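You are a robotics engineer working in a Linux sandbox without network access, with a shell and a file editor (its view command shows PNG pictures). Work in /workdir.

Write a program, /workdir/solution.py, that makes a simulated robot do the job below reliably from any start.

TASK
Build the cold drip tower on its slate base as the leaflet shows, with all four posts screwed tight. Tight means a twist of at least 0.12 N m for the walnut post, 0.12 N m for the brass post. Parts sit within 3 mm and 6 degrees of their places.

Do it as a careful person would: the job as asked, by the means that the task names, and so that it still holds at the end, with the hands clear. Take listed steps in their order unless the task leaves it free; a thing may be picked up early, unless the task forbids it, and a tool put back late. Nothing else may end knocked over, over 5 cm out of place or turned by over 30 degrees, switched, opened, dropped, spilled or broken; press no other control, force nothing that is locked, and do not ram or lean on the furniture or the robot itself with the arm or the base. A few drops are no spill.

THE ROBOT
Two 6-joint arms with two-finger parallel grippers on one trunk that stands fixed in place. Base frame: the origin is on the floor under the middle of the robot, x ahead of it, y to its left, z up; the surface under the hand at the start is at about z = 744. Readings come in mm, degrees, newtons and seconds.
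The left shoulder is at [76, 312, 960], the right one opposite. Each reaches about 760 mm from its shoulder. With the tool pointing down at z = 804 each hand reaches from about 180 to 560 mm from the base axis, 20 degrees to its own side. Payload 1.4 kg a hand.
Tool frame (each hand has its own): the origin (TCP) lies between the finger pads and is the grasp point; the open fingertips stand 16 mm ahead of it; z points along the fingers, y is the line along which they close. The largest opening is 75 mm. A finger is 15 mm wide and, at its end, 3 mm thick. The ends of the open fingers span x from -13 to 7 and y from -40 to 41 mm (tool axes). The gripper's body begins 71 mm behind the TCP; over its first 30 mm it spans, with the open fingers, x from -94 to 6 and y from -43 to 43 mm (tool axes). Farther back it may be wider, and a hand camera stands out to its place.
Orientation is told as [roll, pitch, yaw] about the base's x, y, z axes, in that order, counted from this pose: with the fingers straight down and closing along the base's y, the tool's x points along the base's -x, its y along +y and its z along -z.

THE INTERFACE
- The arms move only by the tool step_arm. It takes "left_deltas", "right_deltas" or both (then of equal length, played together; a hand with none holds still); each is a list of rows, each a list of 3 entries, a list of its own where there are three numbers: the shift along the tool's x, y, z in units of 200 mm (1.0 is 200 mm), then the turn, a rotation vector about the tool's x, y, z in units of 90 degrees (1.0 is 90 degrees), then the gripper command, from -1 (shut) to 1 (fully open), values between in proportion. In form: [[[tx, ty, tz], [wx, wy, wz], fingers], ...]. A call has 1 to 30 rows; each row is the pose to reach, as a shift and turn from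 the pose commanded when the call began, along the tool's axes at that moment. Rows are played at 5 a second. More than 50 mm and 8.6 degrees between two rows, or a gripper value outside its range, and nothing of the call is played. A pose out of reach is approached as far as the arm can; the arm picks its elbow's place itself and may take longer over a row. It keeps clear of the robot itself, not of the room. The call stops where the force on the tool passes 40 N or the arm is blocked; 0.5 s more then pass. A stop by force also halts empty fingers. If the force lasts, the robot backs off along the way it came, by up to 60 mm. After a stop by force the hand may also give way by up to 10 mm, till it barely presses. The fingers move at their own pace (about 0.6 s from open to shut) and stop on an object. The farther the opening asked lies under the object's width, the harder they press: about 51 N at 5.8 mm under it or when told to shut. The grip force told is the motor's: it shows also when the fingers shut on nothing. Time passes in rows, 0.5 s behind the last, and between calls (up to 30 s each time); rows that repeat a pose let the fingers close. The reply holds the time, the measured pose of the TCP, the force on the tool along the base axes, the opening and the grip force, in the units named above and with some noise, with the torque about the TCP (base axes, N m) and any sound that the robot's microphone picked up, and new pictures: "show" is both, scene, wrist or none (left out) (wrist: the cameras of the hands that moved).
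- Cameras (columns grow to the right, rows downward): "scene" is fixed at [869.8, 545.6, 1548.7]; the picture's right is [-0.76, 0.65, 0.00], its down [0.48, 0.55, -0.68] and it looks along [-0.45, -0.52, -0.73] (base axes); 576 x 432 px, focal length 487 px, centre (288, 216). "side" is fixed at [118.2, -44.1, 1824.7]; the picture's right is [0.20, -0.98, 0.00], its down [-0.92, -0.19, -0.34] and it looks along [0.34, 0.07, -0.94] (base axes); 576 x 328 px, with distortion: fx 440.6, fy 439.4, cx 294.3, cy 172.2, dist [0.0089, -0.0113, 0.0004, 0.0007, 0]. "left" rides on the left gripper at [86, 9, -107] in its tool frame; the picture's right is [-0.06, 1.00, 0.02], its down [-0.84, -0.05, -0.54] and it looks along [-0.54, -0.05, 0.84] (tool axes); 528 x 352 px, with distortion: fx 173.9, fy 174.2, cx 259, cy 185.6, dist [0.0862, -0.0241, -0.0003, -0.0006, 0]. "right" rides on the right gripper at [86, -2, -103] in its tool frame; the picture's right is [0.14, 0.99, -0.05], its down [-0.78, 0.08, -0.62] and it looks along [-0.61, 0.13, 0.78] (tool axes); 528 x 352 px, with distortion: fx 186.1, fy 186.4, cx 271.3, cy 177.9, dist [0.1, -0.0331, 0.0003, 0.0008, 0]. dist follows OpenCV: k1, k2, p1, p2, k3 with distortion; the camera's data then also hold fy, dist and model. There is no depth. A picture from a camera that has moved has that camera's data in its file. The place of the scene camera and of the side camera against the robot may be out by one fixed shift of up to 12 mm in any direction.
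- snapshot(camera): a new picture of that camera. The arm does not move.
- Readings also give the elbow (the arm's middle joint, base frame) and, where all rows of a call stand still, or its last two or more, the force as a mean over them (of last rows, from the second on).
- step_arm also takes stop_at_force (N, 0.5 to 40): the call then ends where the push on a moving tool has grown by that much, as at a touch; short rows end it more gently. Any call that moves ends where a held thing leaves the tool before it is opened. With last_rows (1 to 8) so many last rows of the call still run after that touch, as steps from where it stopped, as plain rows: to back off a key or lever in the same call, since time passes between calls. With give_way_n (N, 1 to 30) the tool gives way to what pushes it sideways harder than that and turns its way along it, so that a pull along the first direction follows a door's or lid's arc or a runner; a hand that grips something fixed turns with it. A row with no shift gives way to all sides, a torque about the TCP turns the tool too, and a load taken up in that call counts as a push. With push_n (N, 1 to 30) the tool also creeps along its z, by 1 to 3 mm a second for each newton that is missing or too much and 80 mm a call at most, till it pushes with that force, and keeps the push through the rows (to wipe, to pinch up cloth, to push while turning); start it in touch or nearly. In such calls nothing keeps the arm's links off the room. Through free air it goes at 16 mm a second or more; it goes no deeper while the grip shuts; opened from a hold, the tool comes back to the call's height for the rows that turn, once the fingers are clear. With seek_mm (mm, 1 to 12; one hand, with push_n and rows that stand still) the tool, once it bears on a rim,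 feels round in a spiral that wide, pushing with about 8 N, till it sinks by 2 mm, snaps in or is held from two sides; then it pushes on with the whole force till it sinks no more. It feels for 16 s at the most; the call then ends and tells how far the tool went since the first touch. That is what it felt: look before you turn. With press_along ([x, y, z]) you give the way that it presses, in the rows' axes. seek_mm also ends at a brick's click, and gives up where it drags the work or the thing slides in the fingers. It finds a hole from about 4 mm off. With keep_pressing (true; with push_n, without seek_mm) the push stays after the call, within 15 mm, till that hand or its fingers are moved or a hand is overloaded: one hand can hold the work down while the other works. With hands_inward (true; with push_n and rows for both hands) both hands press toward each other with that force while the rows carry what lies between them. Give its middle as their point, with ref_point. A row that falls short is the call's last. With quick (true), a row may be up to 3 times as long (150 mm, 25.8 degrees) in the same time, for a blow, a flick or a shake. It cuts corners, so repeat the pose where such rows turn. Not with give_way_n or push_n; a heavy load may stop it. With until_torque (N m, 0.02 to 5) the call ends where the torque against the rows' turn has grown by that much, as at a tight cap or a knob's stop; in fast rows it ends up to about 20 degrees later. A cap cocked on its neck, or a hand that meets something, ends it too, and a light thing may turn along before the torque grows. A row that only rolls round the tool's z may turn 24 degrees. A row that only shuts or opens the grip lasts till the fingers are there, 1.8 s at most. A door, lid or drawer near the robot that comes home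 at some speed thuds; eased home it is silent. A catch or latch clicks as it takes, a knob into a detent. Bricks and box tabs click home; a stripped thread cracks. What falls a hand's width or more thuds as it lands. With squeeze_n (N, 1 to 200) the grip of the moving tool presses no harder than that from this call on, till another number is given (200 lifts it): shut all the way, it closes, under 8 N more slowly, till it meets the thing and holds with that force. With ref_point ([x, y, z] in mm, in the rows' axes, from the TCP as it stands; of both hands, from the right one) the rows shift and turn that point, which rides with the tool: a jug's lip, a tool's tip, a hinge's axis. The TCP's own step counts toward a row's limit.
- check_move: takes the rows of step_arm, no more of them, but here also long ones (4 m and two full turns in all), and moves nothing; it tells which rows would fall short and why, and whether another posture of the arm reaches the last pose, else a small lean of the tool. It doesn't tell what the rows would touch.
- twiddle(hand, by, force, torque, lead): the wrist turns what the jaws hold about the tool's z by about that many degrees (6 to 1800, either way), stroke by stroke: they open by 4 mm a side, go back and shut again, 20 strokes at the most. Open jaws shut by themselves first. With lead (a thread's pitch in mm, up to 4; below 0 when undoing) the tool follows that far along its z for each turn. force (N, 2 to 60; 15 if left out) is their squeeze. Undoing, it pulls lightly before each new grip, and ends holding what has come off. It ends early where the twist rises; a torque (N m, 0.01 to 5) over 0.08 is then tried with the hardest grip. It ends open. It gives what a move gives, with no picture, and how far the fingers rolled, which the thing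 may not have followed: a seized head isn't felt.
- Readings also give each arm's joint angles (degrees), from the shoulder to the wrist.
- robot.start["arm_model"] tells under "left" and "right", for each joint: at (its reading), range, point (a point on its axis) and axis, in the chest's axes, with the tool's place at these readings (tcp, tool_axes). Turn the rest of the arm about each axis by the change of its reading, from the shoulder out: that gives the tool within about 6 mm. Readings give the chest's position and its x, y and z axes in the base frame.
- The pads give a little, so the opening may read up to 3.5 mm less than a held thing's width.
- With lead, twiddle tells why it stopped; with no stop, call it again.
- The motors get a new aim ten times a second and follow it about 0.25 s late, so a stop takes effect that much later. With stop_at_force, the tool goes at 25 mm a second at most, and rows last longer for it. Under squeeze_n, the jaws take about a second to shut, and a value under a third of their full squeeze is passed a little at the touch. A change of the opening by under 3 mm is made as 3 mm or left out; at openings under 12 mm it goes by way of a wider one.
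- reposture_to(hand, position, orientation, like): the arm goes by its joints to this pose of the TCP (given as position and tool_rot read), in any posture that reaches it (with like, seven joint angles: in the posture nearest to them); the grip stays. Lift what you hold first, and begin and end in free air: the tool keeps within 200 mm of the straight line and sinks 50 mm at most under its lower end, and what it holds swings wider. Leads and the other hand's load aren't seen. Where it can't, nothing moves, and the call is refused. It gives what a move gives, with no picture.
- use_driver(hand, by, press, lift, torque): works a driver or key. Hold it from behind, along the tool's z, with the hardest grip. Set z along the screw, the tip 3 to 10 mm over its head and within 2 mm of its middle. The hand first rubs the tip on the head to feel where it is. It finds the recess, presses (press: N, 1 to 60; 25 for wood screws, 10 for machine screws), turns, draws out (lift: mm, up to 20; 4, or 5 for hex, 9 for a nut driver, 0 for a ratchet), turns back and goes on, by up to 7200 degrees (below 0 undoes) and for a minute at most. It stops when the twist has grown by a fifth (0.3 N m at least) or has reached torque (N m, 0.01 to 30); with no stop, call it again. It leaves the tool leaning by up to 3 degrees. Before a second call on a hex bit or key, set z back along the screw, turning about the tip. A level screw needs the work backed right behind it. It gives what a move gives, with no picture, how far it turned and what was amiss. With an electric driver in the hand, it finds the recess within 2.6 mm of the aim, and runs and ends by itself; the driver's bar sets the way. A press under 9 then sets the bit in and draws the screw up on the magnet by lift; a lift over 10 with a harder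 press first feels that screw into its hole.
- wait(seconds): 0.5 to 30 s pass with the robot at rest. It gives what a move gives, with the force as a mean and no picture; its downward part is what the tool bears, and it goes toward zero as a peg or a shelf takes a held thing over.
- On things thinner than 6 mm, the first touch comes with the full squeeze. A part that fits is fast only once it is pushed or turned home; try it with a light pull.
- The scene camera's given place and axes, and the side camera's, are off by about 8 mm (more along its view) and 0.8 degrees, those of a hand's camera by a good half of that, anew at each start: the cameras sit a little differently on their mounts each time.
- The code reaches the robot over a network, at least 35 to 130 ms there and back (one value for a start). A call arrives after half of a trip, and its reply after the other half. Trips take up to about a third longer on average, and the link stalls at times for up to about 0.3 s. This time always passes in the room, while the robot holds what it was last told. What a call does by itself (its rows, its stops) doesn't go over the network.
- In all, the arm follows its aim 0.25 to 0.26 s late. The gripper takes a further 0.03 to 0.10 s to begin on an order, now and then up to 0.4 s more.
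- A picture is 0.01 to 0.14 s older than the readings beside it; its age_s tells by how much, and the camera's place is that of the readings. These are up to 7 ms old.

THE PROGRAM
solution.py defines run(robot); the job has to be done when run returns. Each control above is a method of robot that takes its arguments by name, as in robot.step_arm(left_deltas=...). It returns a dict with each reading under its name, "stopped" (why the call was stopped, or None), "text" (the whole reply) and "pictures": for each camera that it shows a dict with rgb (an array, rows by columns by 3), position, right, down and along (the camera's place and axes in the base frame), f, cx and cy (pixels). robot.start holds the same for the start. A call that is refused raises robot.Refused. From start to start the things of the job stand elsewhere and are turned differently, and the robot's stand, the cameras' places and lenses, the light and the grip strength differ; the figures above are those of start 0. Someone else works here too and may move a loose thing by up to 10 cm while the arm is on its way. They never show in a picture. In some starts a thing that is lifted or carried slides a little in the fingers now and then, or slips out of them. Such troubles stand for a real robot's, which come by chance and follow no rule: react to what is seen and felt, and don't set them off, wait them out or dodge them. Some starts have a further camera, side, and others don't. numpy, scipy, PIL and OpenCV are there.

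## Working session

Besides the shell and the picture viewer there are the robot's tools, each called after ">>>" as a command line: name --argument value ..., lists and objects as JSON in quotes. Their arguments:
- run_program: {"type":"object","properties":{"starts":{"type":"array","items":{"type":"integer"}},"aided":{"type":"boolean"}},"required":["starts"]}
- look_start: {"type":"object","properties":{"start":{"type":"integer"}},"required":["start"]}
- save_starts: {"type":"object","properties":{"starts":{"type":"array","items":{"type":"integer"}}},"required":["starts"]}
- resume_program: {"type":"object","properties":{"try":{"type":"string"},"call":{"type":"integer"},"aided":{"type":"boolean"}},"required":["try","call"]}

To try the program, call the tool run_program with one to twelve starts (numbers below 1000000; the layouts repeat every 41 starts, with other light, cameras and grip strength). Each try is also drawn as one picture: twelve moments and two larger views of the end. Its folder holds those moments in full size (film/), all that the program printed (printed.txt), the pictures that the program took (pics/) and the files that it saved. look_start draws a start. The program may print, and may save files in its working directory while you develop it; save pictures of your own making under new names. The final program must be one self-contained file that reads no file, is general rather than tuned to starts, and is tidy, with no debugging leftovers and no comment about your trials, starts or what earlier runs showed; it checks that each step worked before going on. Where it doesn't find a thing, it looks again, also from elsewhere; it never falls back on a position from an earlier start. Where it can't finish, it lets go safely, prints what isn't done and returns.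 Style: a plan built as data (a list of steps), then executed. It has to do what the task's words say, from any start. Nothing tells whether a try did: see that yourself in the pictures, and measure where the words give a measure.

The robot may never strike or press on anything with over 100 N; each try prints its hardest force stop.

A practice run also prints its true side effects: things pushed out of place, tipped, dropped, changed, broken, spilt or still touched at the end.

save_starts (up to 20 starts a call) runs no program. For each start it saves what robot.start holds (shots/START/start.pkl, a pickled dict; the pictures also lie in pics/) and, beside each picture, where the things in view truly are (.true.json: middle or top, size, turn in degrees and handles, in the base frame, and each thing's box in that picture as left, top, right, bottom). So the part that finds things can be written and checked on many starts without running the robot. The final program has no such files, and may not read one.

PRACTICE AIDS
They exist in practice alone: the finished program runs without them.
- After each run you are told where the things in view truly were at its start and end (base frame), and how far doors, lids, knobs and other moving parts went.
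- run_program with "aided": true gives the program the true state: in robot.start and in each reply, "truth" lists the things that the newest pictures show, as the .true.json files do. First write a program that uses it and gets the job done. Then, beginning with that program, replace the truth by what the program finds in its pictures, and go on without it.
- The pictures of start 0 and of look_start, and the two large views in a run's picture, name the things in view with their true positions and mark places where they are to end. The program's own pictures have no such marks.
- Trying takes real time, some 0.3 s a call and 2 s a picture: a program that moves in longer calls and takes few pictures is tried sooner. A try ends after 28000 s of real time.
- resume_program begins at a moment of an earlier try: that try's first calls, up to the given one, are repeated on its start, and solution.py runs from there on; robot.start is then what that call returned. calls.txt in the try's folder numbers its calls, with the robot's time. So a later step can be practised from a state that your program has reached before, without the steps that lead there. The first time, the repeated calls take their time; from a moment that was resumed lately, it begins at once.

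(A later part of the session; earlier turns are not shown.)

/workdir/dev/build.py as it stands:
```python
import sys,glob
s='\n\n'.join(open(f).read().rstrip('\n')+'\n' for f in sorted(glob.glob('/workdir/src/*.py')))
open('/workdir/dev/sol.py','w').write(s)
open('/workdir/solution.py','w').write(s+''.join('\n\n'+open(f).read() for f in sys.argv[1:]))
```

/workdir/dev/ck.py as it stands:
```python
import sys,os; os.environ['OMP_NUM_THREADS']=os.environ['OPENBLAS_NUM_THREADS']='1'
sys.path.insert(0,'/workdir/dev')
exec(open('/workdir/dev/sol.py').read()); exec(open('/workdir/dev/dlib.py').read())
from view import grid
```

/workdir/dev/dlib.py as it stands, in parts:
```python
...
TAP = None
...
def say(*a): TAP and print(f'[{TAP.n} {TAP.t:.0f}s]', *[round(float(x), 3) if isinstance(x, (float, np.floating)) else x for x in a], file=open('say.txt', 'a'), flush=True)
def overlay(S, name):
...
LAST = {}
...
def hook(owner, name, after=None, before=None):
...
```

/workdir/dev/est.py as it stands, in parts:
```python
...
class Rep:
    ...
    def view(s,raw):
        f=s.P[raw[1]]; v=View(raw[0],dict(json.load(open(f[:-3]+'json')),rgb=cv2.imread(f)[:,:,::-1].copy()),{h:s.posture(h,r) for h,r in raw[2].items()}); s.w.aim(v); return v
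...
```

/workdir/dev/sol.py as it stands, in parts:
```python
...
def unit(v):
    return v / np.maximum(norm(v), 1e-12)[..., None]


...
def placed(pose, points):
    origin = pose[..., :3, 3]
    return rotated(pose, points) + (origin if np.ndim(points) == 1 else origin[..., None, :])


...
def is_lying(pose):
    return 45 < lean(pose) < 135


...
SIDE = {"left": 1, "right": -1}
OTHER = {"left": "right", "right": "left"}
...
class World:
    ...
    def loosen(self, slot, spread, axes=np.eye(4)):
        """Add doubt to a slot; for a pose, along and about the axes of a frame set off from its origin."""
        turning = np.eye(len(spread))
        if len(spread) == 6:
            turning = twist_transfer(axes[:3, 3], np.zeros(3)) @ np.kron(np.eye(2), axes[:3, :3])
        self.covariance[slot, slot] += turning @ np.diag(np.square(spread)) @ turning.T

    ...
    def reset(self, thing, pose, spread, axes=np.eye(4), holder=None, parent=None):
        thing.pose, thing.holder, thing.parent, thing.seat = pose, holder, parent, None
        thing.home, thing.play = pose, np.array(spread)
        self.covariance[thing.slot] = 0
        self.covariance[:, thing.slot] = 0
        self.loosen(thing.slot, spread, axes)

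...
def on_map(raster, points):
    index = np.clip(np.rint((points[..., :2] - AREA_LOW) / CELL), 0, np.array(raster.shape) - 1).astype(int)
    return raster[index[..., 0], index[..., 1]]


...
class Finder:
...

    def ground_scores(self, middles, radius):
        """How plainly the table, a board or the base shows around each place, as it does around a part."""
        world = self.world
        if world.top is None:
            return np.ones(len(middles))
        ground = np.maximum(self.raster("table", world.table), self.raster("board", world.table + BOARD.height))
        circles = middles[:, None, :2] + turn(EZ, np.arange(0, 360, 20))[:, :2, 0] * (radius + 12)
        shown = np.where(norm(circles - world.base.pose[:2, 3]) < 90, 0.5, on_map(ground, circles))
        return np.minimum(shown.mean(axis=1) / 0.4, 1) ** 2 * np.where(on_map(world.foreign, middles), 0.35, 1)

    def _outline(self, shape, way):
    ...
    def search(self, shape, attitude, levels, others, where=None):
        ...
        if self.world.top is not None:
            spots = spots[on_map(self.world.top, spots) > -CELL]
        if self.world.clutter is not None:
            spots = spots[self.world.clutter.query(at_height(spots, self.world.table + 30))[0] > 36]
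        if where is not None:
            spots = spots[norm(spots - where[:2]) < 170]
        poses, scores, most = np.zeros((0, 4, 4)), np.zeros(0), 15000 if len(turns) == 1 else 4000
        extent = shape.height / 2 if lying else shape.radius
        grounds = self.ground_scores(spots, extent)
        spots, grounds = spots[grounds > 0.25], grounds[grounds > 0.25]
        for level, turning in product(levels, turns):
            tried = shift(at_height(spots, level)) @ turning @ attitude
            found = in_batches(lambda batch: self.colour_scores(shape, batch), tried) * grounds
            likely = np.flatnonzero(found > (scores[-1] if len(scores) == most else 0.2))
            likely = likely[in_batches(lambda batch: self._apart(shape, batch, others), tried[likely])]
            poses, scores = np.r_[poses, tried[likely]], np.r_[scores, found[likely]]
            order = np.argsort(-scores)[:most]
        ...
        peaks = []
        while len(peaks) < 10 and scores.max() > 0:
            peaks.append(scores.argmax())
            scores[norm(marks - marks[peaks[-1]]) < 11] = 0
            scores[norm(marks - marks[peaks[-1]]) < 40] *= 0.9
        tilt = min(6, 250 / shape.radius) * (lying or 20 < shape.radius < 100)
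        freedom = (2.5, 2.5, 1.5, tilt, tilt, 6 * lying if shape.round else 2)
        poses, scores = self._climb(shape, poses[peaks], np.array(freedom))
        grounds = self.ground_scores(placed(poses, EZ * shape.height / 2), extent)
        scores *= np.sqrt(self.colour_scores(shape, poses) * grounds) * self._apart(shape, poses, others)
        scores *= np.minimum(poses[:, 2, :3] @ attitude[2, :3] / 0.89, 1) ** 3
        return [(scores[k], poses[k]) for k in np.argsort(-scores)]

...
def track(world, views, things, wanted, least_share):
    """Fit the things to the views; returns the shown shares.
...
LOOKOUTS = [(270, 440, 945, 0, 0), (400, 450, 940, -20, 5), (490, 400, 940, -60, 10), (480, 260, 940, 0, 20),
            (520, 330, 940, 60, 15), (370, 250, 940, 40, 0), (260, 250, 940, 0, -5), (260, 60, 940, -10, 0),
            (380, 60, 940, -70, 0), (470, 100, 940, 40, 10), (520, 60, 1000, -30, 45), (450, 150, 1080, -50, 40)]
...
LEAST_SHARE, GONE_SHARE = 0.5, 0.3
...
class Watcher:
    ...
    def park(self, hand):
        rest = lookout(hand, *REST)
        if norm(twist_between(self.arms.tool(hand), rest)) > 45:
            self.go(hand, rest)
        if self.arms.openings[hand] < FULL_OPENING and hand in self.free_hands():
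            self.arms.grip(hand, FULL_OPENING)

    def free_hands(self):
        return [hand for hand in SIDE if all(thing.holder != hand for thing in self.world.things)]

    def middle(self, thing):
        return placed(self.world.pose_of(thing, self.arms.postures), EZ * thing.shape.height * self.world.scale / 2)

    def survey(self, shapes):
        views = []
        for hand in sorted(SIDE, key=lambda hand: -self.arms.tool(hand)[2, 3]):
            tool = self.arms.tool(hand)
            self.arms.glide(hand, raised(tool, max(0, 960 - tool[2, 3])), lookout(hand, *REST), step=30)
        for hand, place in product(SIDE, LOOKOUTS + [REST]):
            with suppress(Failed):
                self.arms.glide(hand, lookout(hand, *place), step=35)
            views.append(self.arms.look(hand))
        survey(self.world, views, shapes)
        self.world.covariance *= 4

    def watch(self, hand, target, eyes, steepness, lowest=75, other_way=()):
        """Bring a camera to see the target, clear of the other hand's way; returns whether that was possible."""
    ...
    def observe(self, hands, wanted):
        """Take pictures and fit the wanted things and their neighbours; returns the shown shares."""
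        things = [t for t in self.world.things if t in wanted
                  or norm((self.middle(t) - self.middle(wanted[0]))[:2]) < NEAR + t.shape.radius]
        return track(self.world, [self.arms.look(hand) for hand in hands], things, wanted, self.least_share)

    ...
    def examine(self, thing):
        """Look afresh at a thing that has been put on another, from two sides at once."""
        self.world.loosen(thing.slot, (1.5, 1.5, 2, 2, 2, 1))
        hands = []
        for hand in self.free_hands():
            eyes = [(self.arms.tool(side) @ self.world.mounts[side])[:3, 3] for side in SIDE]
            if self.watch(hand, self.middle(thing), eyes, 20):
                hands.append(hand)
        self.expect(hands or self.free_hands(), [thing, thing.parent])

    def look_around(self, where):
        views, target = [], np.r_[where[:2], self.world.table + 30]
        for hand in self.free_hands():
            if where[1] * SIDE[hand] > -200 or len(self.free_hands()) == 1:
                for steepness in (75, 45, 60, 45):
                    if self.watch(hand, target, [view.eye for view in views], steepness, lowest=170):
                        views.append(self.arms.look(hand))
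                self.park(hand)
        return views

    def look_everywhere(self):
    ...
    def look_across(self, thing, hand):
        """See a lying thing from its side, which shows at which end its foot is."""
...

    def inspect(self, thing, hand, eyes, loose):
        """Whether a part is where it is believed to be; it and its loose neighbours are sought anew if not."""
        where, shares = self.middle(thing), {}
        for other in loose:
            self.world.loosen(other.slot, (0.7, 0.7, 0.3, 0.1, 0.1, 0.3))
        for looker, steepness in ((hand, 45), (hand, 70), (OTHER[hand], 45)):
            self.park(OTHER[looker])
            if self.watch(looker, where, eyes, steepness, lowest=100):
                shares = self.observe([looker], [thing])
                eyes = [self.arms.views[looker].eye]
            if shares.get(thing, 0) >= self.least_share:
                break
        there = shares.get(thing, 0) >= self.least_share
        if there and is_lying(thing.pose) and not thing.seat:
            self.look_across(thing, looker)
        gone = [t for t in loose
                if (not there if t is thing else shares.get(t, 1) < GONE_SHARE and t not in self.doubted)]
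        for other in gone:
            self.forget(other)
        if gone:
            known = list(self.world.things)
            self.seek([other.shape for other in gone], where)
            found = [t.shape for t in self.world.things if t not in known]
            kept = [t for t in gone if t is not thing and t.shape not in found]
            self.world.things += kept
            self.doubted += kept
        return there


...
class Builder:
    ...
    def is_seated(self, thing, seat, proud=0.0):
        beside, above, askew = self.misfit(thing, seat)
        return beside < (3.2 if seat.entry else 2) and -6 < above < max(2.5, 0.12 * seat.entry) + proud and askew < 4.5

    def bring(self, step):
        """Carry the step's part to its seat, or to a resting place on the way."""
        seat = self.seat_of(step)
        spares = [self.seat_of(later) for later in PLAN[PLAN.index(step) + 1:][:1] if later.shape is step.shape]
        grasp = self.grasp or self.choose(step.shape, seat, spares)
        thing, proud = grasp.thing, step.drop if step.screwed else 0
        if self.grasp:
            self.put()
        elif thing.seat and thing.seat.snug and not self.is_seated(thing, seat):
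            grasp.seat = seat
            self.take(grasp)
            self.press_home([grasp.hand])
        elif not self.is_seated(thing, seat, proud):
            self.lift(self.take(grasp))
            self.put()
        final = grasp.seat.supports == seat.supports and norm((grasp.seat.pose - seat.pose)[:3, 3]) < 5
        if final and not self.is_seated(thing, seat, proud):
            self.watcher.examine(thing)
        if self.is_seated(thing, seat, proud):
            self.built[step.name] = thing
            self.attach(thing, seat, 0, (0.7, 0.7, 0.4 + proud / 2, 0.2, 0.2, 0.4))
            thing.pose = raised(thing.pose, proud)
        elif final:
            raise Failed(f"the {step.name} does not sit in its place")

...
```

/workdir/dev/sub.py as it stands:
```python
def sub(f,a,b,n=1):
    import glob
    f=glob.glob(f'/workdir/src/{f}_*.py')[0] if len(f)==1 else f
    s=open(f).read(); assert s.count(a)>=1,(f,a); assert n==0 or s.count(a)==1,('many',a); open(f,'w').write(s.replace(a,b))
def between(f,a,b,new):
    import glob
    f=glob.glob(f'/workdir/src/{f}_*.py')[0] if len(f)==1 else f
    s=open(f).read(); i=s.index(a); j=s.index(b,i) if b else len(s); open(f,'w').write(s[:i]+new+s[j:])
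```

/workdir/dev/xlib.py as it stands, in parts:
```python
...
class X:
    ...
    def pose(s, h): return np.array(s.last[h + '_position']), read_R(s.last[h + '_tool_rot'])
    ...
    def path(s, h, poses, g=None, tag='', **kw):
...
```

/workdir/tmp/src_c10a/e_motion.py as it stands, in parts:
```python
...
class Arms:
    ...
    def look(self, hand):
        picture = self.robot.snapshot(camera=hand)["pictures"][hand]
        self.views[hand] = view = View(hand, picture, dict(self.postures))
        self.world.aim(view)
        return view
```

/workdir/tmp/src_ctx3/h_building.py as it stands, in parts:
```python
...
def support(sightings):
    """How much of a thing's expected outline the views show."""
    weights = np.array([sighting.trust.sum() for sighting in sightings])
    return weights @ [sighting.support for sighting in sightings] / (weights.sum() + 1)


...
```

```bash
cd /workdir; python3 - <<'E'
import sys; sys.path.insert(0,'/workdir/dev')
from sub import *
sub('d','''    def ground_scores(self, middles, radius):''','''    def ground_scores(self, shape, middles, radius):''')
sub('d','''        return np.minimum(shown.mean(axis=1) / 0.4, 1) ** 2 * np.where(on_map(world.foreign, middles), 0.35, 1)
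''','''        foreign = on_map(world.foreign, middles) & shape.round
        return np.minimum(shown.mean(axis=1) / 0.4, 1) ** 2 * np.where(foreign, 0.35, 1)
''')
sub('d','self.ground_scores(spots, extent)','self.ground_scores(shape, spots, extent)')
sub('d','self.ground_scores(placed(','self.ground_scores(shape, placed(')
between('h','    def inspect(self','        gone = [t for t in loose','''    def inspect(self, thing, hand, eyes, loose):
        """Whether a part is where it is believed to be; it and its loose neighbours are sought anew if not."""
        where, shares, evidence = self.middle(thing), {}, 0
        least = (LEAST_SHARE + self.least_share) / 2 + (-0.03 if thing.shape.clear or thing.shape.mouth else 0.07)
        for other in loose:
            self.world.loosen(other.slot, (0.7, 0.7, 0.3, 0.1, 0.1, 0.3))
        for looker, steepness in ((hand, 45), (hand, 70), (OTHER[hand], 45), (hand, 45)):
            self.park(OTHER[looker])
            if self.watch(looker, where, eyes, steepness, lowest=100):
                shares = self.observe([looker], [thing])
                eyes = [self.arms.views[looker].eye]
                evidence += max(shares.get(thing, 0) - least, -0.07)
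            if not -0.18 < evidence < 0.1:
                break
        there = evidence > 0
        if there and is_lying(thing.pose) and not thing.seat:
            self.look_across(thing, looker)
''')
E
python3 dev/build.py; cat dev/t54.py dev/t53.py; python3 dev/t54.py "glass server" '023*' | cut -c1-220 | head -90
```

```text
import pickle,sys,glob,re,numpy as np
name=sys.argv[1]
for d in sorted(sum([glob.glob(f'/workdir/runs/{a}') for a in sys.argv[2:]],[])):
    L=pickle.load(open(d+'/calls.pkl','rb')); rows=[l for l in open(d+'/say.txt') if 'MISFIT '+name.replace(' ','_') in l]
    out=[]
    def tru(n,nm):
        for k in range(n-1,max(n-8,0),-1):
            for x in L[k][2].get('truth') or []:
                if nm.split()[0] in x['name'] and nm.split()[-1] in x['name']: return np.array(x['centre'][:2]),x['tilt']
        return np.full(2,np.nan),0
    for l in rows[-3:]:
        n=int(l[1:].split()[0]); m=re.search(r'(held|free) (\[.*\]) askew (\S+)',l); t,tilt=tru(n,name)
        out.append(f"{n} {m[1][0]} {' '.join(m[2].split())} {m[3]} T{(t-tru(n,'slate base')[0]).tolist()} {tilt}".replace('.0,',',').replace('.0]',']'))
    print(d[-8:],' | '.join(out))
"""true final xy offsets relative to the base"""
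import pickle,sys,glob,numpy as np
np.set_printoptions(precision=2,suppress=True,linewidth=200)
R={}
for d in sorted(sum([glob.glob(f'/workdir/runs/{a}') for a in sys.argv[1:]],[])):
    L=pickle.load(open(d+'/calls.pkl','rb')); T={x['name']:x for _,_,o in L for x in o.get('truth') or []}; b=T['slate tower base']
    for k,x in T.items():
        e=np.subtract(x['centre'],b['centre'])[:2]
        if np.hypot(*e)<8: R.setdefault(k,[]).append(np.r_[e,x['tilt']])
print(x)
for k,v in R.items(): v=np.array(v); print(f'{k:22}',v.mean(0),v.std(0),' '.join(f'{a:.0f},{b:.0f}' for a,b,_ in v))
start124 564 h [-3.4 -2.3 5.4] 0.9 T[-4, -2] 1 | 572 h [-0.1 -0.2 0.2] 0.8 T[-2, -1] 0 | 578 f [-0.4 0.5 -1.6] 0.8 T[-1, -1] 0
start127 665 h [-1. -0.6 4.5] 0.4 T[-1, 0] 1 | 669 h [ 1.3 -0. 0.9] 1.3 T[0, 0] 1 | 675 f [ 0.1 -0.7 -0.6] 2.9 T[1, 0] 0
start128 551 h [-2.2 -1.8 4.9] 0.8 T[-2, -3] 1 | 559 h [-0.3 1. 0.4] 0.9 T[-1, -1] 1 | 565 f [-1.1 -0.9 -1.1] 0.6 T[-1, -1] 0
start129 577 h [-1.5 -2.3 5.6] 0.9 T[-1, -2] 1 | 585 h [ 1. -0.1 0.4] 0.6 T[1, 0] 1 | 591 f [ 1.3 0.5 -0.3] 0.8 T[1, 0] 0
start131 606 h [-3.9 -0.6 4.9] 1.1 T[-4, 0] 0 | 614 h [0.4 0.9 0.4] 0.8 T[0, 1] 1 | 620 f [0.9 1.1 0.3] 1.2 T[1, 1] 0
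start134 703 h [ 0.1 -1.2 -0.6] 0.3 T[0, -1] 1 | 709 f [ 0.5 -3.6 0. ] 1.1 T[0, -2] 0 | 715 f [ 1. -1.7 -1. ] 0.4 T[0, -2] 0
start139 639 h [-0.7 -0.3 5. ] 0.7 T[-2, 1] 0 | 643 h [-0.1 -0. -0.5] 1.4 T[-2, 2] 1 | 649 f [ 1.3 -0.8 -1.6] 2.2 T[-2, 2] 0
start147 728 h [-3. -1.1 3.6] 1.5 T[-2, -1] 1 | 736 h [-0.6 -0.7 1.5] 1.0 T[0, -1] 1 | 742 f [ 0.5 1.2 -0.8] 0.4 T[1, -1] 0
start154 574 h [-1.4 1.1 5.1] 0.3 T[-2, 2] 2 | 582 h [-0.7 -0.4 -0.7] 0.5 T[-1, 0] 2 | 588 f [-1. -0.1 -2.1] 2.0 T[-3, 1] 0
start205 877 h [-1.9 0.6 6.9] 0.6 T[-2, 0] 1 | 885 h [-0.1 0.2 -0.6] 0.2 T[-1, -2] 0 | 891 f [ 0.6 0.1 -1.7] 0.1 T[-1, -2] 0
```

```bash
cd /workdir/dev; cat cache.py t55.py; (python3 cache.py 023_start139 639 643 649 & python3 cache.py 023_start154 582 588; wait) 2>&1 | tail
```

```text
"""cache.py RUN n... : states before these tracks"""
from est import *
R=Rep(sys.argv[1]); N=[int(a) for a in sys.argv[2:]]; now=[0]
ns=iter([n for name,n,a in R.ev if name=='track'])
import est
old=est.track
def tr(*a):
    n=next(ns)
    if n in N: dump(a,f'/workdir/tmp/k{sys.argv[1].split("start")[1]}_{n}.pkl')
    return old(*a)
est.track=tr
for _ in R.play(max(N)+.5): pass
"""t55.py shape half zoom key... : state and zoomed overlay"""
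from ck import *
ims=[]; H=int(sys.argv[2]); Z=int(sys.argv[3])
exec(os.environ.get('X',''))
for k in sys.argv[4:]:
    a=undump(f'/workdir/tmp/k{k}.pkl'); w,V=a[:2]; r=track(*a)
    print(k,round(w.scale,3),' '.join(f'{nm(t)[:9]}{twist_between(t.home,t.pose)[:3].round(1)}{r.get(t,0):.2f}' for t in w.things if t.parent and t.shape in (LONG_DECK,RING,AMBER_GLASS,SPREADER,FILTER,BLUE_GLASS)))
    t=([t for t in a[3]+a[2] if t.shape.name==sys.argv[1]])[0]
    for v in V:
        c=v.project(placed(w.pose_of(t,v.postures),EZ*t.shape.height/2))[0].round()
        im=cv2.resize(cv2.getRectSubPix(v.rgb,(2*H+1,2*H+1),tuple(map(float,c))),None,fx=Z,fy=Z,interpolation=cv2.INTER_CUBIC)
        for u in set(a[3]+[t]):
            for s in LAST['S'].get(u,[]):
                if s.view is v:
                    for p,q in zip(s.pixels+s.normals*s.moved[:,None],s._matches(s.moved,.8).max(1)):
                        cv2.circle(im,tuple(np.rint((p-c+H+.5)*Z-.5).astype(int).tolist()),1,((0,255,0) if u is t else (0,255,255)) if q>.3 else (255,0,255),-1)
        im=im[::-1,::-1].copy(); cv2.putText(im,f'{k}{v.hand[0]}',(3,14),0,.5,(255,0,0)); ims.append(im)
grid(ims,3,'/workdir/tmp/a.png')
```

```bash
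cd /workdir/dev; python3 t55.py "glass server" 72 3 139_643 139_649 154_588
```

```text
139_643 0.934 
139_649 0.935 
154_588 0.975 
```

View /workdir/tmp/a.png

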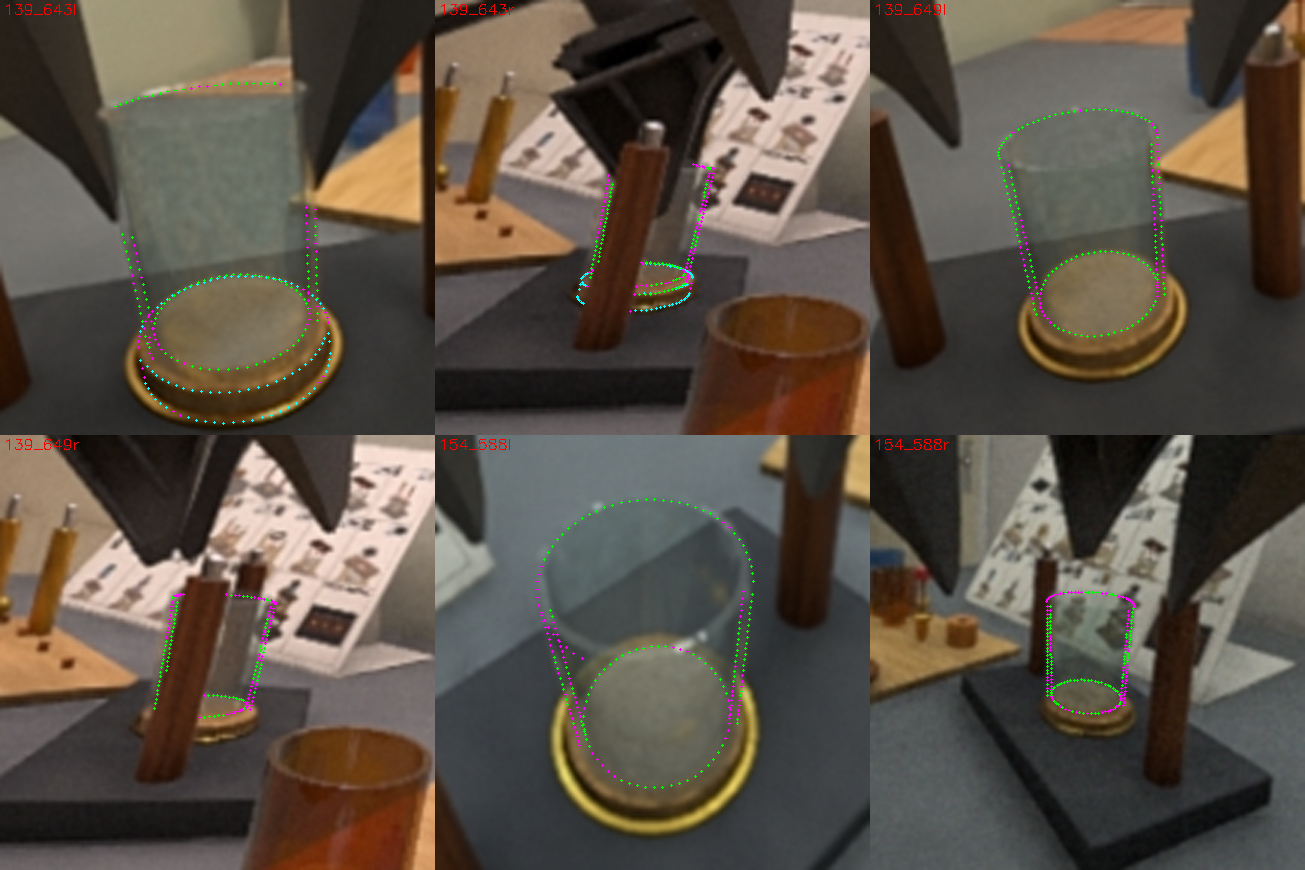

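```bash
cd /workdir; python3 dev/t53.py '023*' '021*' | cut -c1-200; sed -n '/def viewpoint/,/^    def /p' src/f_planning.py; cat dev/dlib.py | head -150
```

```text
{'name': 'walnut post', 'centre': [577.0, -81.0, 822.0], 'size': [21.0, 21.0, 114.0], 'yaw': 40.0, 'tilt': 0, 'foot_top_z': [765.0, 879.0]}
slate tower base       [0. 0. 0.] [0. 0. 0.] 0,0 0,0 0,0 0,0 0,0 0,0 0,0 0,0 0,0 0,0 0,0 0,0 0,0 0,0 0,0 0,0 0,0 0,0 0,0 0,0
cork coaster           [0.11 0.16 0.  ] [0.64 0.59 0.  ] 0,1 1,0 1,0 0,0 -1,1 0,0 1,0 0,0 -1,1 -1,0 0,1 0,0 0,1 1,0 0,-1 0,0 0,0 0,-1 1,0
glass server           [-0.37 -0.26  0.  ] [1.13 1.12 0.  ] 0,-1 -1,-1 1,0 0,-1 -1,0 0,-1 1,0 0,2 -1,-1 -2,-1 1,0 -1,-1 1,0 1,1 0,-2 -2,2 0,0 -3,1 -1,-2
long deck              [-0.16  0.11  0.  ] [0.49 0.31 0.  ] 0,1 0,0 0,0 -1,0 -1,0 1,0 0,0 -1,0 0,0 0,0 0,0 0,0 0,1 0,0 0,0 0,0 -1,0 0,0 0,0
short deck             [-0.33  0.06  0.  ] [0.58 0.4  0.  ] 0,1 0,-1 0,0 -1,0 -1,0 1,0 0,0 -1,0 0,0 -1,0 0,0 0,1 -1,0 0,0 0,0 -1,0 0,0 -1,0
black seat ring        [-0.5  -0.06  0.  ] [0.6  0.62 0.  ] 0,1 0,-1 0,0 -1,0 -1,-1 0,0 0,0 0,-1 0,1 -1,0 -1,0 -1,0 0,0 -1,0 0,1 -1,0 0,0 -2,-1
amber grounds glass    [-0.53  0.    0.  ] [0.75 1.03 0.  ] 0,-1 -1,-1 0,0 -2,1 -1,0 0,1 0,1 0,-1 0,2 -1,-1 1,-1 0,1 -1,0 0,-1 -1,0 0,1 -1,1 -1,0 -2,-2
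white filter           [-0.26  0.05  0.05] [0.78 1.   0.22] 0,-1 -1,-1 1,0 -2,1 -1,0 1,2 0,1 0,-1 0,1 -1,0 1,-1 0,1 -1,0 0,-1 0,0 0,1 -1,1 -1,0 0,-2
drip spreader          [-0.42  0.16  0.  ] [0.99 1.04 0.  ] 1,0 0,-1 0,1 -2,2 -1,0 0,0 0,1 1,-1 0,2 -2,0 1,-1 0,1 -1,0 1,-1 -1,0 -1,1 -1,1 -1,0 -2,-2
blue water glass       [-1.44 -0.22  0.  ] [0.5  0.79 0.  ] -1,1 -1,-2 -1,0 -2,0 -1,-2 -1,0 -1,0 -2,-1 -1,0 -1,0 -1,0 -2,1 -2,0 -1,0 -2,0 -2,0 -2,0 -2,-1
drip nozzle            [-1.44 -0.28  0.  ] [0.68 0.8  0.  ] -1,1 -1,-2 -1,0 -3,0 -1,-2 -1,0 -1,0 -2,-1 -2,0 -1,1 -1,0 -1,0 -1,0 -1,0 -2,0 -2,-1 -1,0 -3,-1
walnut cover           [-1.5  -0.28  0.  ] [0.76 0.8  0.  ] -1,1 -2,-2 -1,0 -3,0 -1,-2 -1,0 0,0 -2,-1 -1,0 -1,0 -2,0 -1,0 -1,-1 -1,0 -2,0 -2,0 -2,1 -3,-1
    def viewpoint(self, hand, target, other_arm, eyes, steepness, lowest):
        """True joint angles from which the hand's camera sees the target, and not as the given eyes do."""
        world, view, count = self.world, self.arms.views[hand], 12000
        azimuth, elevation, distance, pan, dip = self.random.uniform(
            (0, -5, 135, -45, -5), (360, 85, 380, 45, 50), (count, 5)).T
        ways = (turn(EZ, azimuth) @ turn(EY, elevation))[:, :3, 0]
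        tools = tool_pose(target - ways * distance[:, None], azimuth + pan, 90 - elevation - dip)
        tools = tools @ shift(-world.mounts[hand][:3, 3])
        joints = backward(world.stands[hand], tools)
        surroundings = target + np.r_[28 * np.eye(3), -28 * np.eye(3), list(product((-60, 60), (-60, 60), (-40, -130)))]
        surroundings[6:, 2] = np.maximum(surroundings[6:, 2], world.table)
        seen = view.sees(placed(view.pose @ inverse(tools @ world.mounts[hand]), surroundings))[1]
        merits = -distance / 50 - np.abs(elevation - steepness) / 20 - norm(joints - self.arms.joints(hand)) / 150
        merits += seen.sum(axis=1) / 3 - norm(joints[:, 3:]) / 70
        merits += 6 * np.min([norm(np.cross(ways, unit(target - eye))) for eye in eyes], axis=0, initial=1)
        fit = (self.room(hand, joints) > 3) & seen[:, :6].all(axis=1) & (tools[:, 2, 3] > world.table + lowest)
        order = np.argsort(-merits)
        without_cargo = other_arm[other_arm[:, 3] >= FINGER_BALLS[:, 3].min()]
        for first in range(0, fit.sum(), 300):
            best = order[fit[order]][first:first + 300]
            sights = target - ways[best, None] * np.linspace(36, distance[best], 40, axis=1)[..., None]
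            good = self.gaps(at_height(sights, 0), other_arm=without_cargo, berth=5) > 1
            good &= depth_outside(ROBOT_SOLIDS, sights).min(axis=(1, 2)) > 16
            good &= self.clearance(hand, joints[best], self.tool_balls(hand), other_arm=other_arm) > TRAVEL_GAP + 6
            if good.any():
                return joints[best[good][0]]
        return None
import pickle, time, traceback, os, glob
np.set_printoptions(precision=2, suppress=True, linewidth=200)
class Tap:
    def __init__(s, robot):
        s.r = robot; s.start = robot.start; s.Refused = robot.Refused; s.n = 0; s.log = []; s.t = robot.start['time']; s.truth = robot.start.get('truth')
    def __getattr__(s, name):
        f = getattr(s.r, name)
        def call(**kw):
            o = f(**kw); s.n += 1; s.t = o.get('time', s.t); s.truth = o.get('truth') or s.truth
            s.log.append((name, kw, {k: v for k, v in o.items() if k != 'pictures'}))
            if name == 'check_move' and 'short' in o['text']: say('SHORT', o['text'][:160])
            return o
        return call
SHAPES = {s.name: s for s in list(globals().values()) if isinstance(s, Shape)}
class Pk(pickle.Pickler):
    def persistent_id(s, o):
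        if isinstance(o, Shape): return 'S' + o.name
        if isinstance(o, Tap): return 'T'
        if isinstance(o, type) and o.__module__ == Shape.__module__ and globals().get(o.__name__) is o: return 'C' + o.__name__
class Un(pickle.Unpickler):
    def persistent_load(s, k): return SHAPES[k[1:]] if k[0] == 'S' else globals()[k[1:]] if k[0] == 'C' else TAP
TAP = None
def dump(o, name):
    with open(name, 'wb') as f: Pk(f).dump(o)
def undump(name): return Un(open(name, 'rb')).load()
def say(*a): TAP and print(f'[{TAP.n} {TAP.t:.0f}s]', *[round(float(x), 3) if isinstance(x, (float, np.floating)) else x for x in a], file=open('say.txt', 'a'), flush=True)
def overlay(S, name):
    views = list({id(s.view): s.view for l in S.values() for s in l}.values())
    for v in views:
        im = cv2.resize(v.rgb, None, fx=3, fy=3, interpolation=cv2.INTER_CUBIC)
        for l in S.values():
            for s in l:
                if s.view is v:
                    for p, q in zip(s.pixels + s.normals * s.moved[:, None], s._matches(s.moved, .8).max(1)):
                        cv2.circle(im, tuple(np.rint((p + .5) * 3 - .5).astype(int).tolist()), 1, (0, 255, 0) if q > .3 else (255, 0, 255), -1)
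        cv2.imwrite(f'{name}{v.hand[0]}.jpg', im[::-1, ::-1, ::-1], [1, 80])
LAST = {}
def nm(t): return t.shape.name.replace(' ', '_')
def hook(owner, name, after=None, before=None):
    old = globals()[name] if owner is None else getattr(owner, name)
    def new(*a, **k):
        memo = before(*a, **k) if before else None
        r = old(*a, **k)
        if after: after(r, memo, *a, **k)
        return r
    if owner is None: globals()[name] = new
    else: setattr(owner, name, new)
hook(None, 'shown_shares', before=lambda S, *a, **k: LAST.update(S=S))
def _obs(r, m, W, hands, wanted):
    overlay(LAST['S'], f'o{TAP.n:04d}')
    say(' obs', ''.join(h[0] for h in hands), ' '.join(f'{nm(t)}={r.get(t, -1):.2f}' for t in wanted), '|', ' '.join(f'{nm(t)}={v:.2f}' for t, v in r.items() if t not in wanted), 'upd', twist_between(m, wanted[0].pose).round(1), 's', W.world.scale)
hook(Watcher, 'observe', _obs, lambda W, hands, wanted: wanted[0].pose)
def _mis(r, m, b, t, seat):
    R = b.world.goal(seat); p = inverse(R) @ b.world.pose_of(t, b.arms.postures); key = (TAP.n, round(r[0], 2))
    if r[0] < 30 and LAST.get('m') != key: say('  MISFIT', nm(t), 'held' if t.holder else 'free', rotated(R, p[:3, 3]).round(1), 'askew', round(r[2], 1), 'entry', round(seat.entry, 1))
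    LAST['m'] = key
hook(Builder, 'misfit', _mis)
hook(Arms, 'settle', lambda r, m, A, h, pose, learning=0: say(' settle', h[0], twist_between(pose, A.tool(h)).round(1), 'miss', A.droops[h]))
for _n in ('lower', 'feel'): hook(Arms, _n, lambda r, m, A, h, pose, gap, depth, c=0, _n=_n: say('', _n, h[0], round(depth, 1), c, twist_between(raised(pose, -depth), A.tool(h)).round(1), A.postures[h].opening))
hook(Watcher, 'examine', before=lambda W, t: say('EXAMINE', nm(t)))
hook(Arms, 'grip', lambda r, m, A, h, o, **k: say(' grip', h[0], o, k, '->', r, A.reply[h + '_finger_force']) if o == 0 else 0)
hook(Arms, 'follow', lambda r, m, A, h, poses: say(' follow', h[0], len(poses), twist_between(poses[-1], A.tool(h)).round(1), 'tz', A.reply[h + '_torque'][2]))
hook(Arms, 'travel', lambda r, m, A, h, c: say(' travel', h[0], len(c), A.tool(h)[:3, 3].round(), twist_between(forward(A.world.stands[h], c[-1]), A.tool(h)).round(1)))
hook(Planner, 'grasp', lambda g, m, P, t, seat, sp: say(' plan', nm(t), P.world.pose_of(t)[:3, 3].round(), 'lean', round(lean(P.world.pose_of(t))), g.hand, 'tilt', round(heading(-g.way[0][2, [2, 0]])), 'grip', GRIPS[t.shape].index(g.grip), 'merit', round(g.merit, 1), 'RELAY' * (g.seat is not seat)))
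hook(Planner, 'sweep', lambda r, m, *a: say(' sweep', r[0], len(r[1]) * 8 - 8, 180 - lean(r[1][0])))
hook(Watcher, 'seek', lambda r, m, W, sh, where=None: say('SEEK', [s.name for s in sh], where, '->', [(nm(t), t.pose[:3, 3].round(), round(lean(t.pose))) for t in W.world.things if t not in m]), lambda W, *a: list(W.world.things))
hook(Builder, 'recover', before=lambda b, f: say('FAILED', f[-1], 'in', '>'.join(x.name for x in traceback.extract_tb(f[-1].__traceback__) if x.name != 'new')))
hook(Builder, 'carry_out', lambda r, m, b, s: say('DONE', s.name, round(TAP.t - m), 's'), lambda b, s: (checkpoint(b, s), say('STEP', s.name), TAP.t)[2])
hook(None, 'tell_ends', lambda r, m, w, V, t: say('ENDS', nm(t), [round(abs(unit(v.eye - m[:3, 3]) @ m[:3, 2]), 2) for v in V], 'same' if m[:3, 2] @ t.pose[:3, 2] > 0 else 'FLIPPED'), lambda w, V, t: t.pose)
hook(Builder, 'set_down', before=lambda b: say('SETDOWN'))
def save_all():
    pickle.dump(TAP.log, open('calls.pkl', 'wb')); pickle.dump(TAP.start, open('start.pkl', 'wb'))
    if 'EV' in globals(): pickle.dump(EV, open('events.pkl', 'wb'))
def key_of(o): return '_'.join(str(round(x / 4)) for x in o['left_position'] + o['right_position'])
def checkpoint(b, step):
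    b.next = PLAN.index(step); dump(b, f'c{TAP.n:04d}.pkl'); o = b.arms.reply
    print(TAP.n, TAP.t, *o['left_position'], *o['right_position'], file=open('index.txt', 'a'))
def boot(robot):
    global TAP
    TAP = Tap(robot); o = robot.start
    if o['time'] > 1:
        for f in sorted(glob.glob('/workdir/runs/*/index.txt'))[::-1]:
            for row in np.loadtxt(f, ndmin=2):
                if abs(row[1] - o['time']) < 35 and norm(row[2:] - (o['left_position'] + o['right_position'])) < 2:
                    TAP.n = int(row[0]); say('resumed', f); return undump(f'{f[:-9]}c{TAP.n:04d}.pkl')
    b = Builder(TAP); b.begin(); b.next = 0; say('scale', b.world.scale, len(b.world.things)); return b
def main(b):
    try:
        for step in PLAN[b.next:LIMIT]: b.carry_out(step)
    except Failed as f: print('STOPPED', step.name, f); say('STOPPED', f)
    b.finish()
LIMIT = 99
def run(robot):
    t0 = time.time()
    try: main(boot(robot))
    except Exception: traceback.print_exc(limit=-3, file=__import__('sys').stdout); say('CRASH', traceback.format_exc())
    say('END real', round(time.time() - t0), 'cpu', round(time.process_time())); save_all()
```

```bash
cd /workdir; cat dev/evt.py; python3 - <<'E'
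import sys; sys.path.insert(0,'/workdir/dev')
from sub import *
sub('h','''    def look_around(self, where):
        views, target = [], np.r_[where[:2], self.world.table + 30]
        for hand in self.free_hands():
            if where[1] * SIDE[hand] > -200 or len(self.free_hands()) == 1:
                for steepness in (75, 45, 60, 45):
                    if self.watch(hand, target, [view.eye for view in views], steepness, lowest=170):
                        views.append(self.arms.look(hand))
                self.park(hand)
        return views
''','''    def gauge(self, thing):
        """Measure from above where a thing has come to stand on a level support."""
        world, seat = self.world, thing.seat
        world.reset(thing, seat.pose, (2, 2, 0.3, 0.1, 0.1, 0.1), parent=thing.parent)
        thing.seat = seat
        views = self.look_around(self.middle(thing), (80, 60, 70), 130)
        if views:
            things = [t for t in world.things if t.parent or t is world.base]
            track(world, views, things, [thing], self.least_share)

    def look_around(self, target, steepnesses, lowest):
        views, hands = [], self.free_hands()
        for hand in hands:
            self.park(hand)
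        for hand in hands:
            if target[1] * SIDE[hand] > -200 or len(hands) == 1:
                for steepness in steepnesses:
                    if self.watch(hand, target, [view.eye for view in views], steepness, lowest):
                        views.append(self.arms.look(hand))
                self.park(hand)
        return views
''')
sub('h','''        views = []
        for hand in self.free_hands():
            for place in LOOKOUTS + self.planner''','''        views = []
        for hand in self.free_hands():
            self.park(hand)
        for hand in self.free_hands():
            for place in LOOKOUTS + self.planner''')
sub('h','''        for hand in self.free_hands():
            self.park(hand)
        views = self.look_everywhere() if where is None else self.look_around(where)
''','''        if where is None:
            views = self.look_everywhere()
        else:
            views = self.look_around(np.r_[where[:2], self.world.table + 30], (75, 45, 60, 45), 170)
''')
sub('i','''        if final and not self.is_seated(thing, seat, proud):
            self.watcher.examine(thing)
''','''        if final and not seat.entry and thing.seat:
            self.watcher.gauge(thing)
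        elif final and not self.is_seated(thing, seat, proud):
            self.watcher.examine(thing)
''')
sub('i','''        return beside < (3.2 if seat.entry else 2) and -6 < above < max(2.5, 0.12 * seat.entry) + proud and askew < 4.5
''','''        return (beside < (3.2 if seat.entry else 1.5 + 0.2 * self.planner.whim)
                and -6 < above < max(2.5, 0.12 * seat.entry) + proud and askew < 4.5)
''')
sub('/workdir/dev/dlib.py',"hook(Watcher, 'examine',","hook(Watcher, 'gauge', lambda r, m, W, t: (overlay(LAST['S'], f'o{TAP.n:04d}'), say('GAUGE', t.pose[:3, 3], t.parent.pose[:3, 3], [(s.view.hand[0], round(s.support, 2), round(90 - np.degrees(np.arccos(unit(s.view.eye - W.middle(t))[2])))) for s in LAST['S'][t]])))\nhook(Watcher, 'examine',")
E
cat src/e_motion.py
```

```text
EV = []; DEPTH = [0]
def tid(t): return t and t.slot.start
def top(owner, name, make):
    old = globals()[name] if owner is None else getattr(owner, name)
    def new(*a, **k):
        DEPTH[0] += 1
        try: r = old(*a, **k)
        finally: DEPTH[0] -= 1
        if not DEPTH[0]: EV.append((name, TAP.n, make(r, *a, **k)))
        return r
    if owner is None: globals()[name] = new
    else: setattr(owner, name, new)
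hook(None, 'posture_of', lambda r, m, h, o, c, *a: setattr(r, 'raw', (TAP.n if TAP else 0, r.joints, r.opening, c)))
hook(Arms, 'look', lambda v, m, *a: setattr(v, 'raw', (v.hand, sum(n == 'snapshot' for n, _, _ in TAP.log) - 1, {h: p.raw for h, p in v.postures.items()})))
def _things(w): return [(tid(t), t.shape.name, t.pose, t.holder, tid(t.parent), t.seat is not None) for t in w.things]
top(None, 'survey', lambda r, w, V, sh: ([v.raw for v in V], _things(w)))
top(None, 'track', lambda r, w, V, th, wanted, least: ([v.raw for v in V], [tid(t) for t in th], [tid(t) for t in wanted], least, {tid(t): s for t, s in r.items()}, _things(w), TAP.truth))
top(None, 'find_parts', lambda r, f, sh, where=None: ([v.raw for v in f.views], [s.name for s in sh], where, _things(f.world)))
top(None, 'find_base_again', lambda r, f: ([v.raw for v in f.views],))
top(None, 'tell_ends', lambda r, w, V, t: ([v.raw for v in V], tid(t)))
top(World, 'reset', lambda r, w, t, pose, spread, axes=np.eye(4), holder=None, parent=None: (tid(t), pose, spread, axes, holder, tid(parent)))
top(World, 'loosen', lambda r, w, slot, spread, axes=np.eye(4): (slot.start, spread, axes))
# ------------------------------------------------------------------ motion

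# Of each joint: degrees of friction, bare and per N m of load, of give per N m, and of droop.
BARE_FRICTION = np.array([0.39, 0.35, 0.3, 0.7, 0.84, 0.9])
LOAD_FRICTION = np.array([0, 0.11, 0.11, 0.3, 0.6, 0])
SOFTNESS = np.array([0.7, 0.7, 0.7, 2.9, 5.7, 5.7])
DROOP = np.array([0, 0.25, 0.22, 0, 0, 0])
SHAKE_SIGNS = np.array([1, 1, -1, 1, -1, 1])
MOST_ROWS = 30


def friction(joints):
    """By how much each joint's command has to lead before the joint moves."""
    return BARE_FRICTION + LOAD_FRICTION * np.abs(gravity_torques(joints))


def bearing(joints, loads):
    """What the commands need more to bear straight down with these loads, told in mm of the arm's give."""
    rise = jacobian(link_frames(np.eye(4), joints))[2]
    return -np.outer(loads, SOFTNESS * rise / (SOFTNESS @ rise ** 2))


def tool_pose(place, azimuth, tilt):
    """The tool at a place, with its fingers tilted from straight down toward the azimuth."""
    return shift(place) @ turn(EZ, azimuth) @ turn(EY, 180 - np.asarray(tilt))


def line_between(start, end, count):
    return twisted(start, np.outer(np.arange(1, count + 1) / count, twist_between(start, end)))


def row_sizes(poses):
    """Each step between the poses, as a share of what one row may do."""
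    steps = inverse(poses[:-1]) @ poses[1:]
    return np.maximum(norm(steps[:, :3, 3]) / 50, Rotation.from_matrix(steps[:, :3, :3]).magnitude() / RAD / 8.6)


class Arms:
    """Moves the soft, sticky arms to true poses, and takes their cameras' pictures."""

    def __init__(self, robot, world):
        self.robot, self.world = robot, world
        self.commands = {hand: read_joints(hand, robot.start) for hand in SIDE}
        self.openings = dict.fromkeys(SIDE, FULL_OPENING)
        self.droops = dict.fromkeys(SIDE, DROOP)
        self.postures = {hand: posture_of(hand, robot.start, self.commands[hand]) for hand in SIDE}
        self.reply, self.views, self.adrift = robot.start, {}, set()

    def joints(self, hand):
        return self.world.true_joints(hand, self.postures[hand])

    def tool(self, hand):
        return self.world.tool(hand, self.postures[hand])

    def offsets(self, hand):
        """How much the true joint angles exceed the readings."""
        return self.world.offsets(hand, self.postures[hand].joints, self.postures[hand].terms)

    def readings_for(self, hand, joints):
        """What the joints read when they truly stand at these angles."""
        return joints - [self.world.offsets(hand, near, error_terms(near, near)) for near in joints - self.offsets(hand)]

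    def readings_at(self, hand, poses):
        return self.readings_for(hand, backward(self.world.stands[hand], poses))

    def _note(self, reply):
        self.reply = reply
        self.postures = {hand: posture_of(hand, reply, self.commands[hand]) for hand in SIDE}

    def _resume(self, hand):
        """After a stop the arms' commands are unknown; set one anew to where its arm is."""
        joints = self.postures[hand].joints
        with suppress(self.robot.Refused):
            reply = self.robot.reposture_to(hand=hand, position=self.reply[hand + "_position"],
                                            orientation=self.reply[hand + "_tool_rot"], like=self.reply[hand + "_joint angles"])
            self.commands[hand] = joints
            self._note(reply)
            self.adrift.remove(hand)

    def _rows(self, hand, commands, openings):
        """The rows for joint commands; those that are just out of reach are drawn toward the last one."""
        commands, fingers = commands.copy(), np.clip(2 * openings / FULL_OPENING - 1, -1, 1).tolist()
        for _ in range(4):
            moves = inverse(forward(STANDS[hand], self.commands[hand])) @ forward(STANDS[hand], commands)
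            twists = [twist_between(np.eye(4), move) for move in moves]
            rows = {hand + "_deltas": [[(twist[:3] / 200).tolist(), (twist[3:] / 90).tolist(), value]
                                       for twist, value in zip(twists, fingers)]}
            short = re.search(r"fall short: row (\d[\d, ]*)", self.robot.check_move(**rows)["text"])
            if not short:
                return rows
            numbers = [int(number) - 1 for number in re.findall(r"\d+", short[1])]
            commands[numbers] += np.clip(commands[-1] - commands[numbers], -0.6, 0.6)
        raise Failed(f"a move of the {hand} arm is out of reach")

    def move(self, hand, commands, opening=None, **options):
        """Send joint commands as rows; a new opening is ordered from the second row on."""
        opening = self.openings[hand] if opening is None else opening
        for side in sorted(self.adrift):
            self._resume(side)
        way = np.array([self.commands[hand], *commands])
        counts = (row_sizes(forward(STANDS[hand], way)) / 0.9).astype(int)
        commands = np.concatenate([np.linspace(a, b, count + 2)[1:] for a, b, count in zip(way, way[1:], counts)])
        for first in range(0, len(commands), MOST_ROWS):
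            part = commands[first:first + MOST_ROWS]
            try:
                rows = self._rows(hand, part, np.r_[self.openings[hand], np.full(len(part) - 1, opening)])
                reply = self.robot.step_arm(**rows, **options)
            except self.robot.Refused as refusal:
                raise Failed(f"a move of the {hand} arm was refused: {refusal}") from refusal
            stopped = reply["stopped"] or ("out of reach" if "out of reach" in reply["text"] else None)
            self.commands[hand], self.openings[hand] = part[-1], opening
            if stopped:
                self.commands, self.adrift = {side: read_joints(side, reply) for side in SIDE}, set(SIDE)
            self._note(reply)
            if stopped:
                raise Failed(f"the {hand} arm was stopped: {stopped}")

    def _leading(self, hand, joints):
        """Commands that run ahead of a way through true joint angles by the joints' friction."""
        anchor, pull, commands = self.postures[hand].joints, np.zeros(6), []
        for reading in self.readings_for(hand, joints):
            moving = np.abs(reading - anchor) > 0.05
            pull, anchor = np.where(moving, np.sign(reading - anchor), pull), np.where(moving, reading, anchor)
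            commands.append(reading + pull * friction(reading) - self.droops[hand])
        return commands

    def travel(self, hand, corners, pace=0.62):
        """Go through true joint angles, easing in and out."""
        corners = [self.joints(hand), *corners]
        way = np.concatenate([np.linspace(a, b, 40) for a, b in zip(corners, corners[1:])])
        gone = np.r_[0, np.cumsum(row_sizes(forward(STANDS[hand], way)) + 1e-6)]
        count = int(gone[-1] / pace) + 3
        speeds = np.minimum(np.minimum(np.arange(count), np.arange(count)[::-1]) + 1, 3)
        marks = np.cumsum(speeds) / speeds.sum() * gone[-1]
        commands = self._leading(hand, np.transpose([np.interp(marks, gone, column) for column in way.T]))
        self.move(hand, commands + commands[-1:])

    def follow(self, hand, poses):
        commands = self._leading(hand, backward(self.world.stands[hand], poses))
        self.move(hand, commands + commands[-1:])

    def glide(self, hand, *poses, step=8.0):
        """Go along straight lines through true poses."""
        way = [self.tool(hand)]
        for pose in poses:
            twist = twist_between(way[-1], pose)
            way.extend(line_between(way[-1], pose, int(max(norm(twist[:3]) / step, norm(twist[3:]) / min(step, 7))) + 1))
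        self.follow(hand, np.array(way[1:]))

    def _shake(self, hand, goals, sizes):
        """Go through joint readings with a shake that frees the joints from their friction; returns the miss."""
        shake = np.outer(sizes * np.resize((1, 1, -1, -1), len(sizes)), SHAKE_SIGNS * friction(goals[-1]))
        self.move(hand, goals - self.droops[hand] + shake)
        return self.postures[hand].joints - goals[-1]

    def settle(self, hand, pose, learning=0.0):
        """Come to rest on a nearby pose; in free air the miss tells how the arm droops."""
        miss = self._shake(hand, self.readings_at(hand, pose[None]), np.r_[np.linspace(2, 0.8, 16), 0])
        self.droops[hand] = self.droops[hand] + learning * np.clip(miss, -0.6, 0.6)

    def lower(self, hand, pose, gap, depth, load=0.0):
        """Sink slowly from `gap` above a pose to `depth` below it; returns the load that the arm then bears down with."""
        count = min(MOST_ROWS - 9, int(gap + depth + load / 2) + 1)
        heights = np.interp(np.arange(count + 9), (-1, count), (gap, -depth))
        goals = self.readings_at(hand, raised(pose, heights))
        self._shake(hand, goals + bearing(goals[0], np.interp(np.arange(count + 9), (-1, 4), (0, load))),
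                    np.r_[np.full(count, 1.6), np.linspace(1.5, 0.8, 8), 0])
        return load + depth + (self.tool(hand) - pose)[2, 3]

    def feel(self, hand, pose, gap, depth, radius):
        """The same, but at the pose the hand feels round in a circle with a light load."""
        rows = np.arange(MOST_ROWS)
        heights = np.interp(rows, (-1, 4, 19, 23), (gap, -1.5, -1.5, -depth))
        circle = turn(EZ, 52 * rows)[:, :3, 0] * np.interp(rows, (5, 12, 19, 22), (0, radius, radius, 0))[:, None]
        goals = self.readings_at(hand, shift(circle) @ raised(pose, heights))
        self._shake(hand, goals + bearing(goals[5], np.interp(rows, (4, 7, 19, 23), (0, 4, 4, 0))),
                    np.interp(rows, (21, 28, 29), (1.6, 0.8, 0)))

    def grip(self, hand, opening, **options):
        """Let the arm rest where it is and move the fingers; returns the opening that they reach."""
        self.move(hand, [self.postures[hand].joints - self.droops[hand]] * 3, opening, **options)
        return self.postures[hand].opening

    def look(self, hand):
        picture = self.robot.snapshot(camera=hand)["pictures"][hand]
        self.views[hand] = view = View(hand, picture, dict(self.postures))
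        self.world.aim(view)
        return view
```

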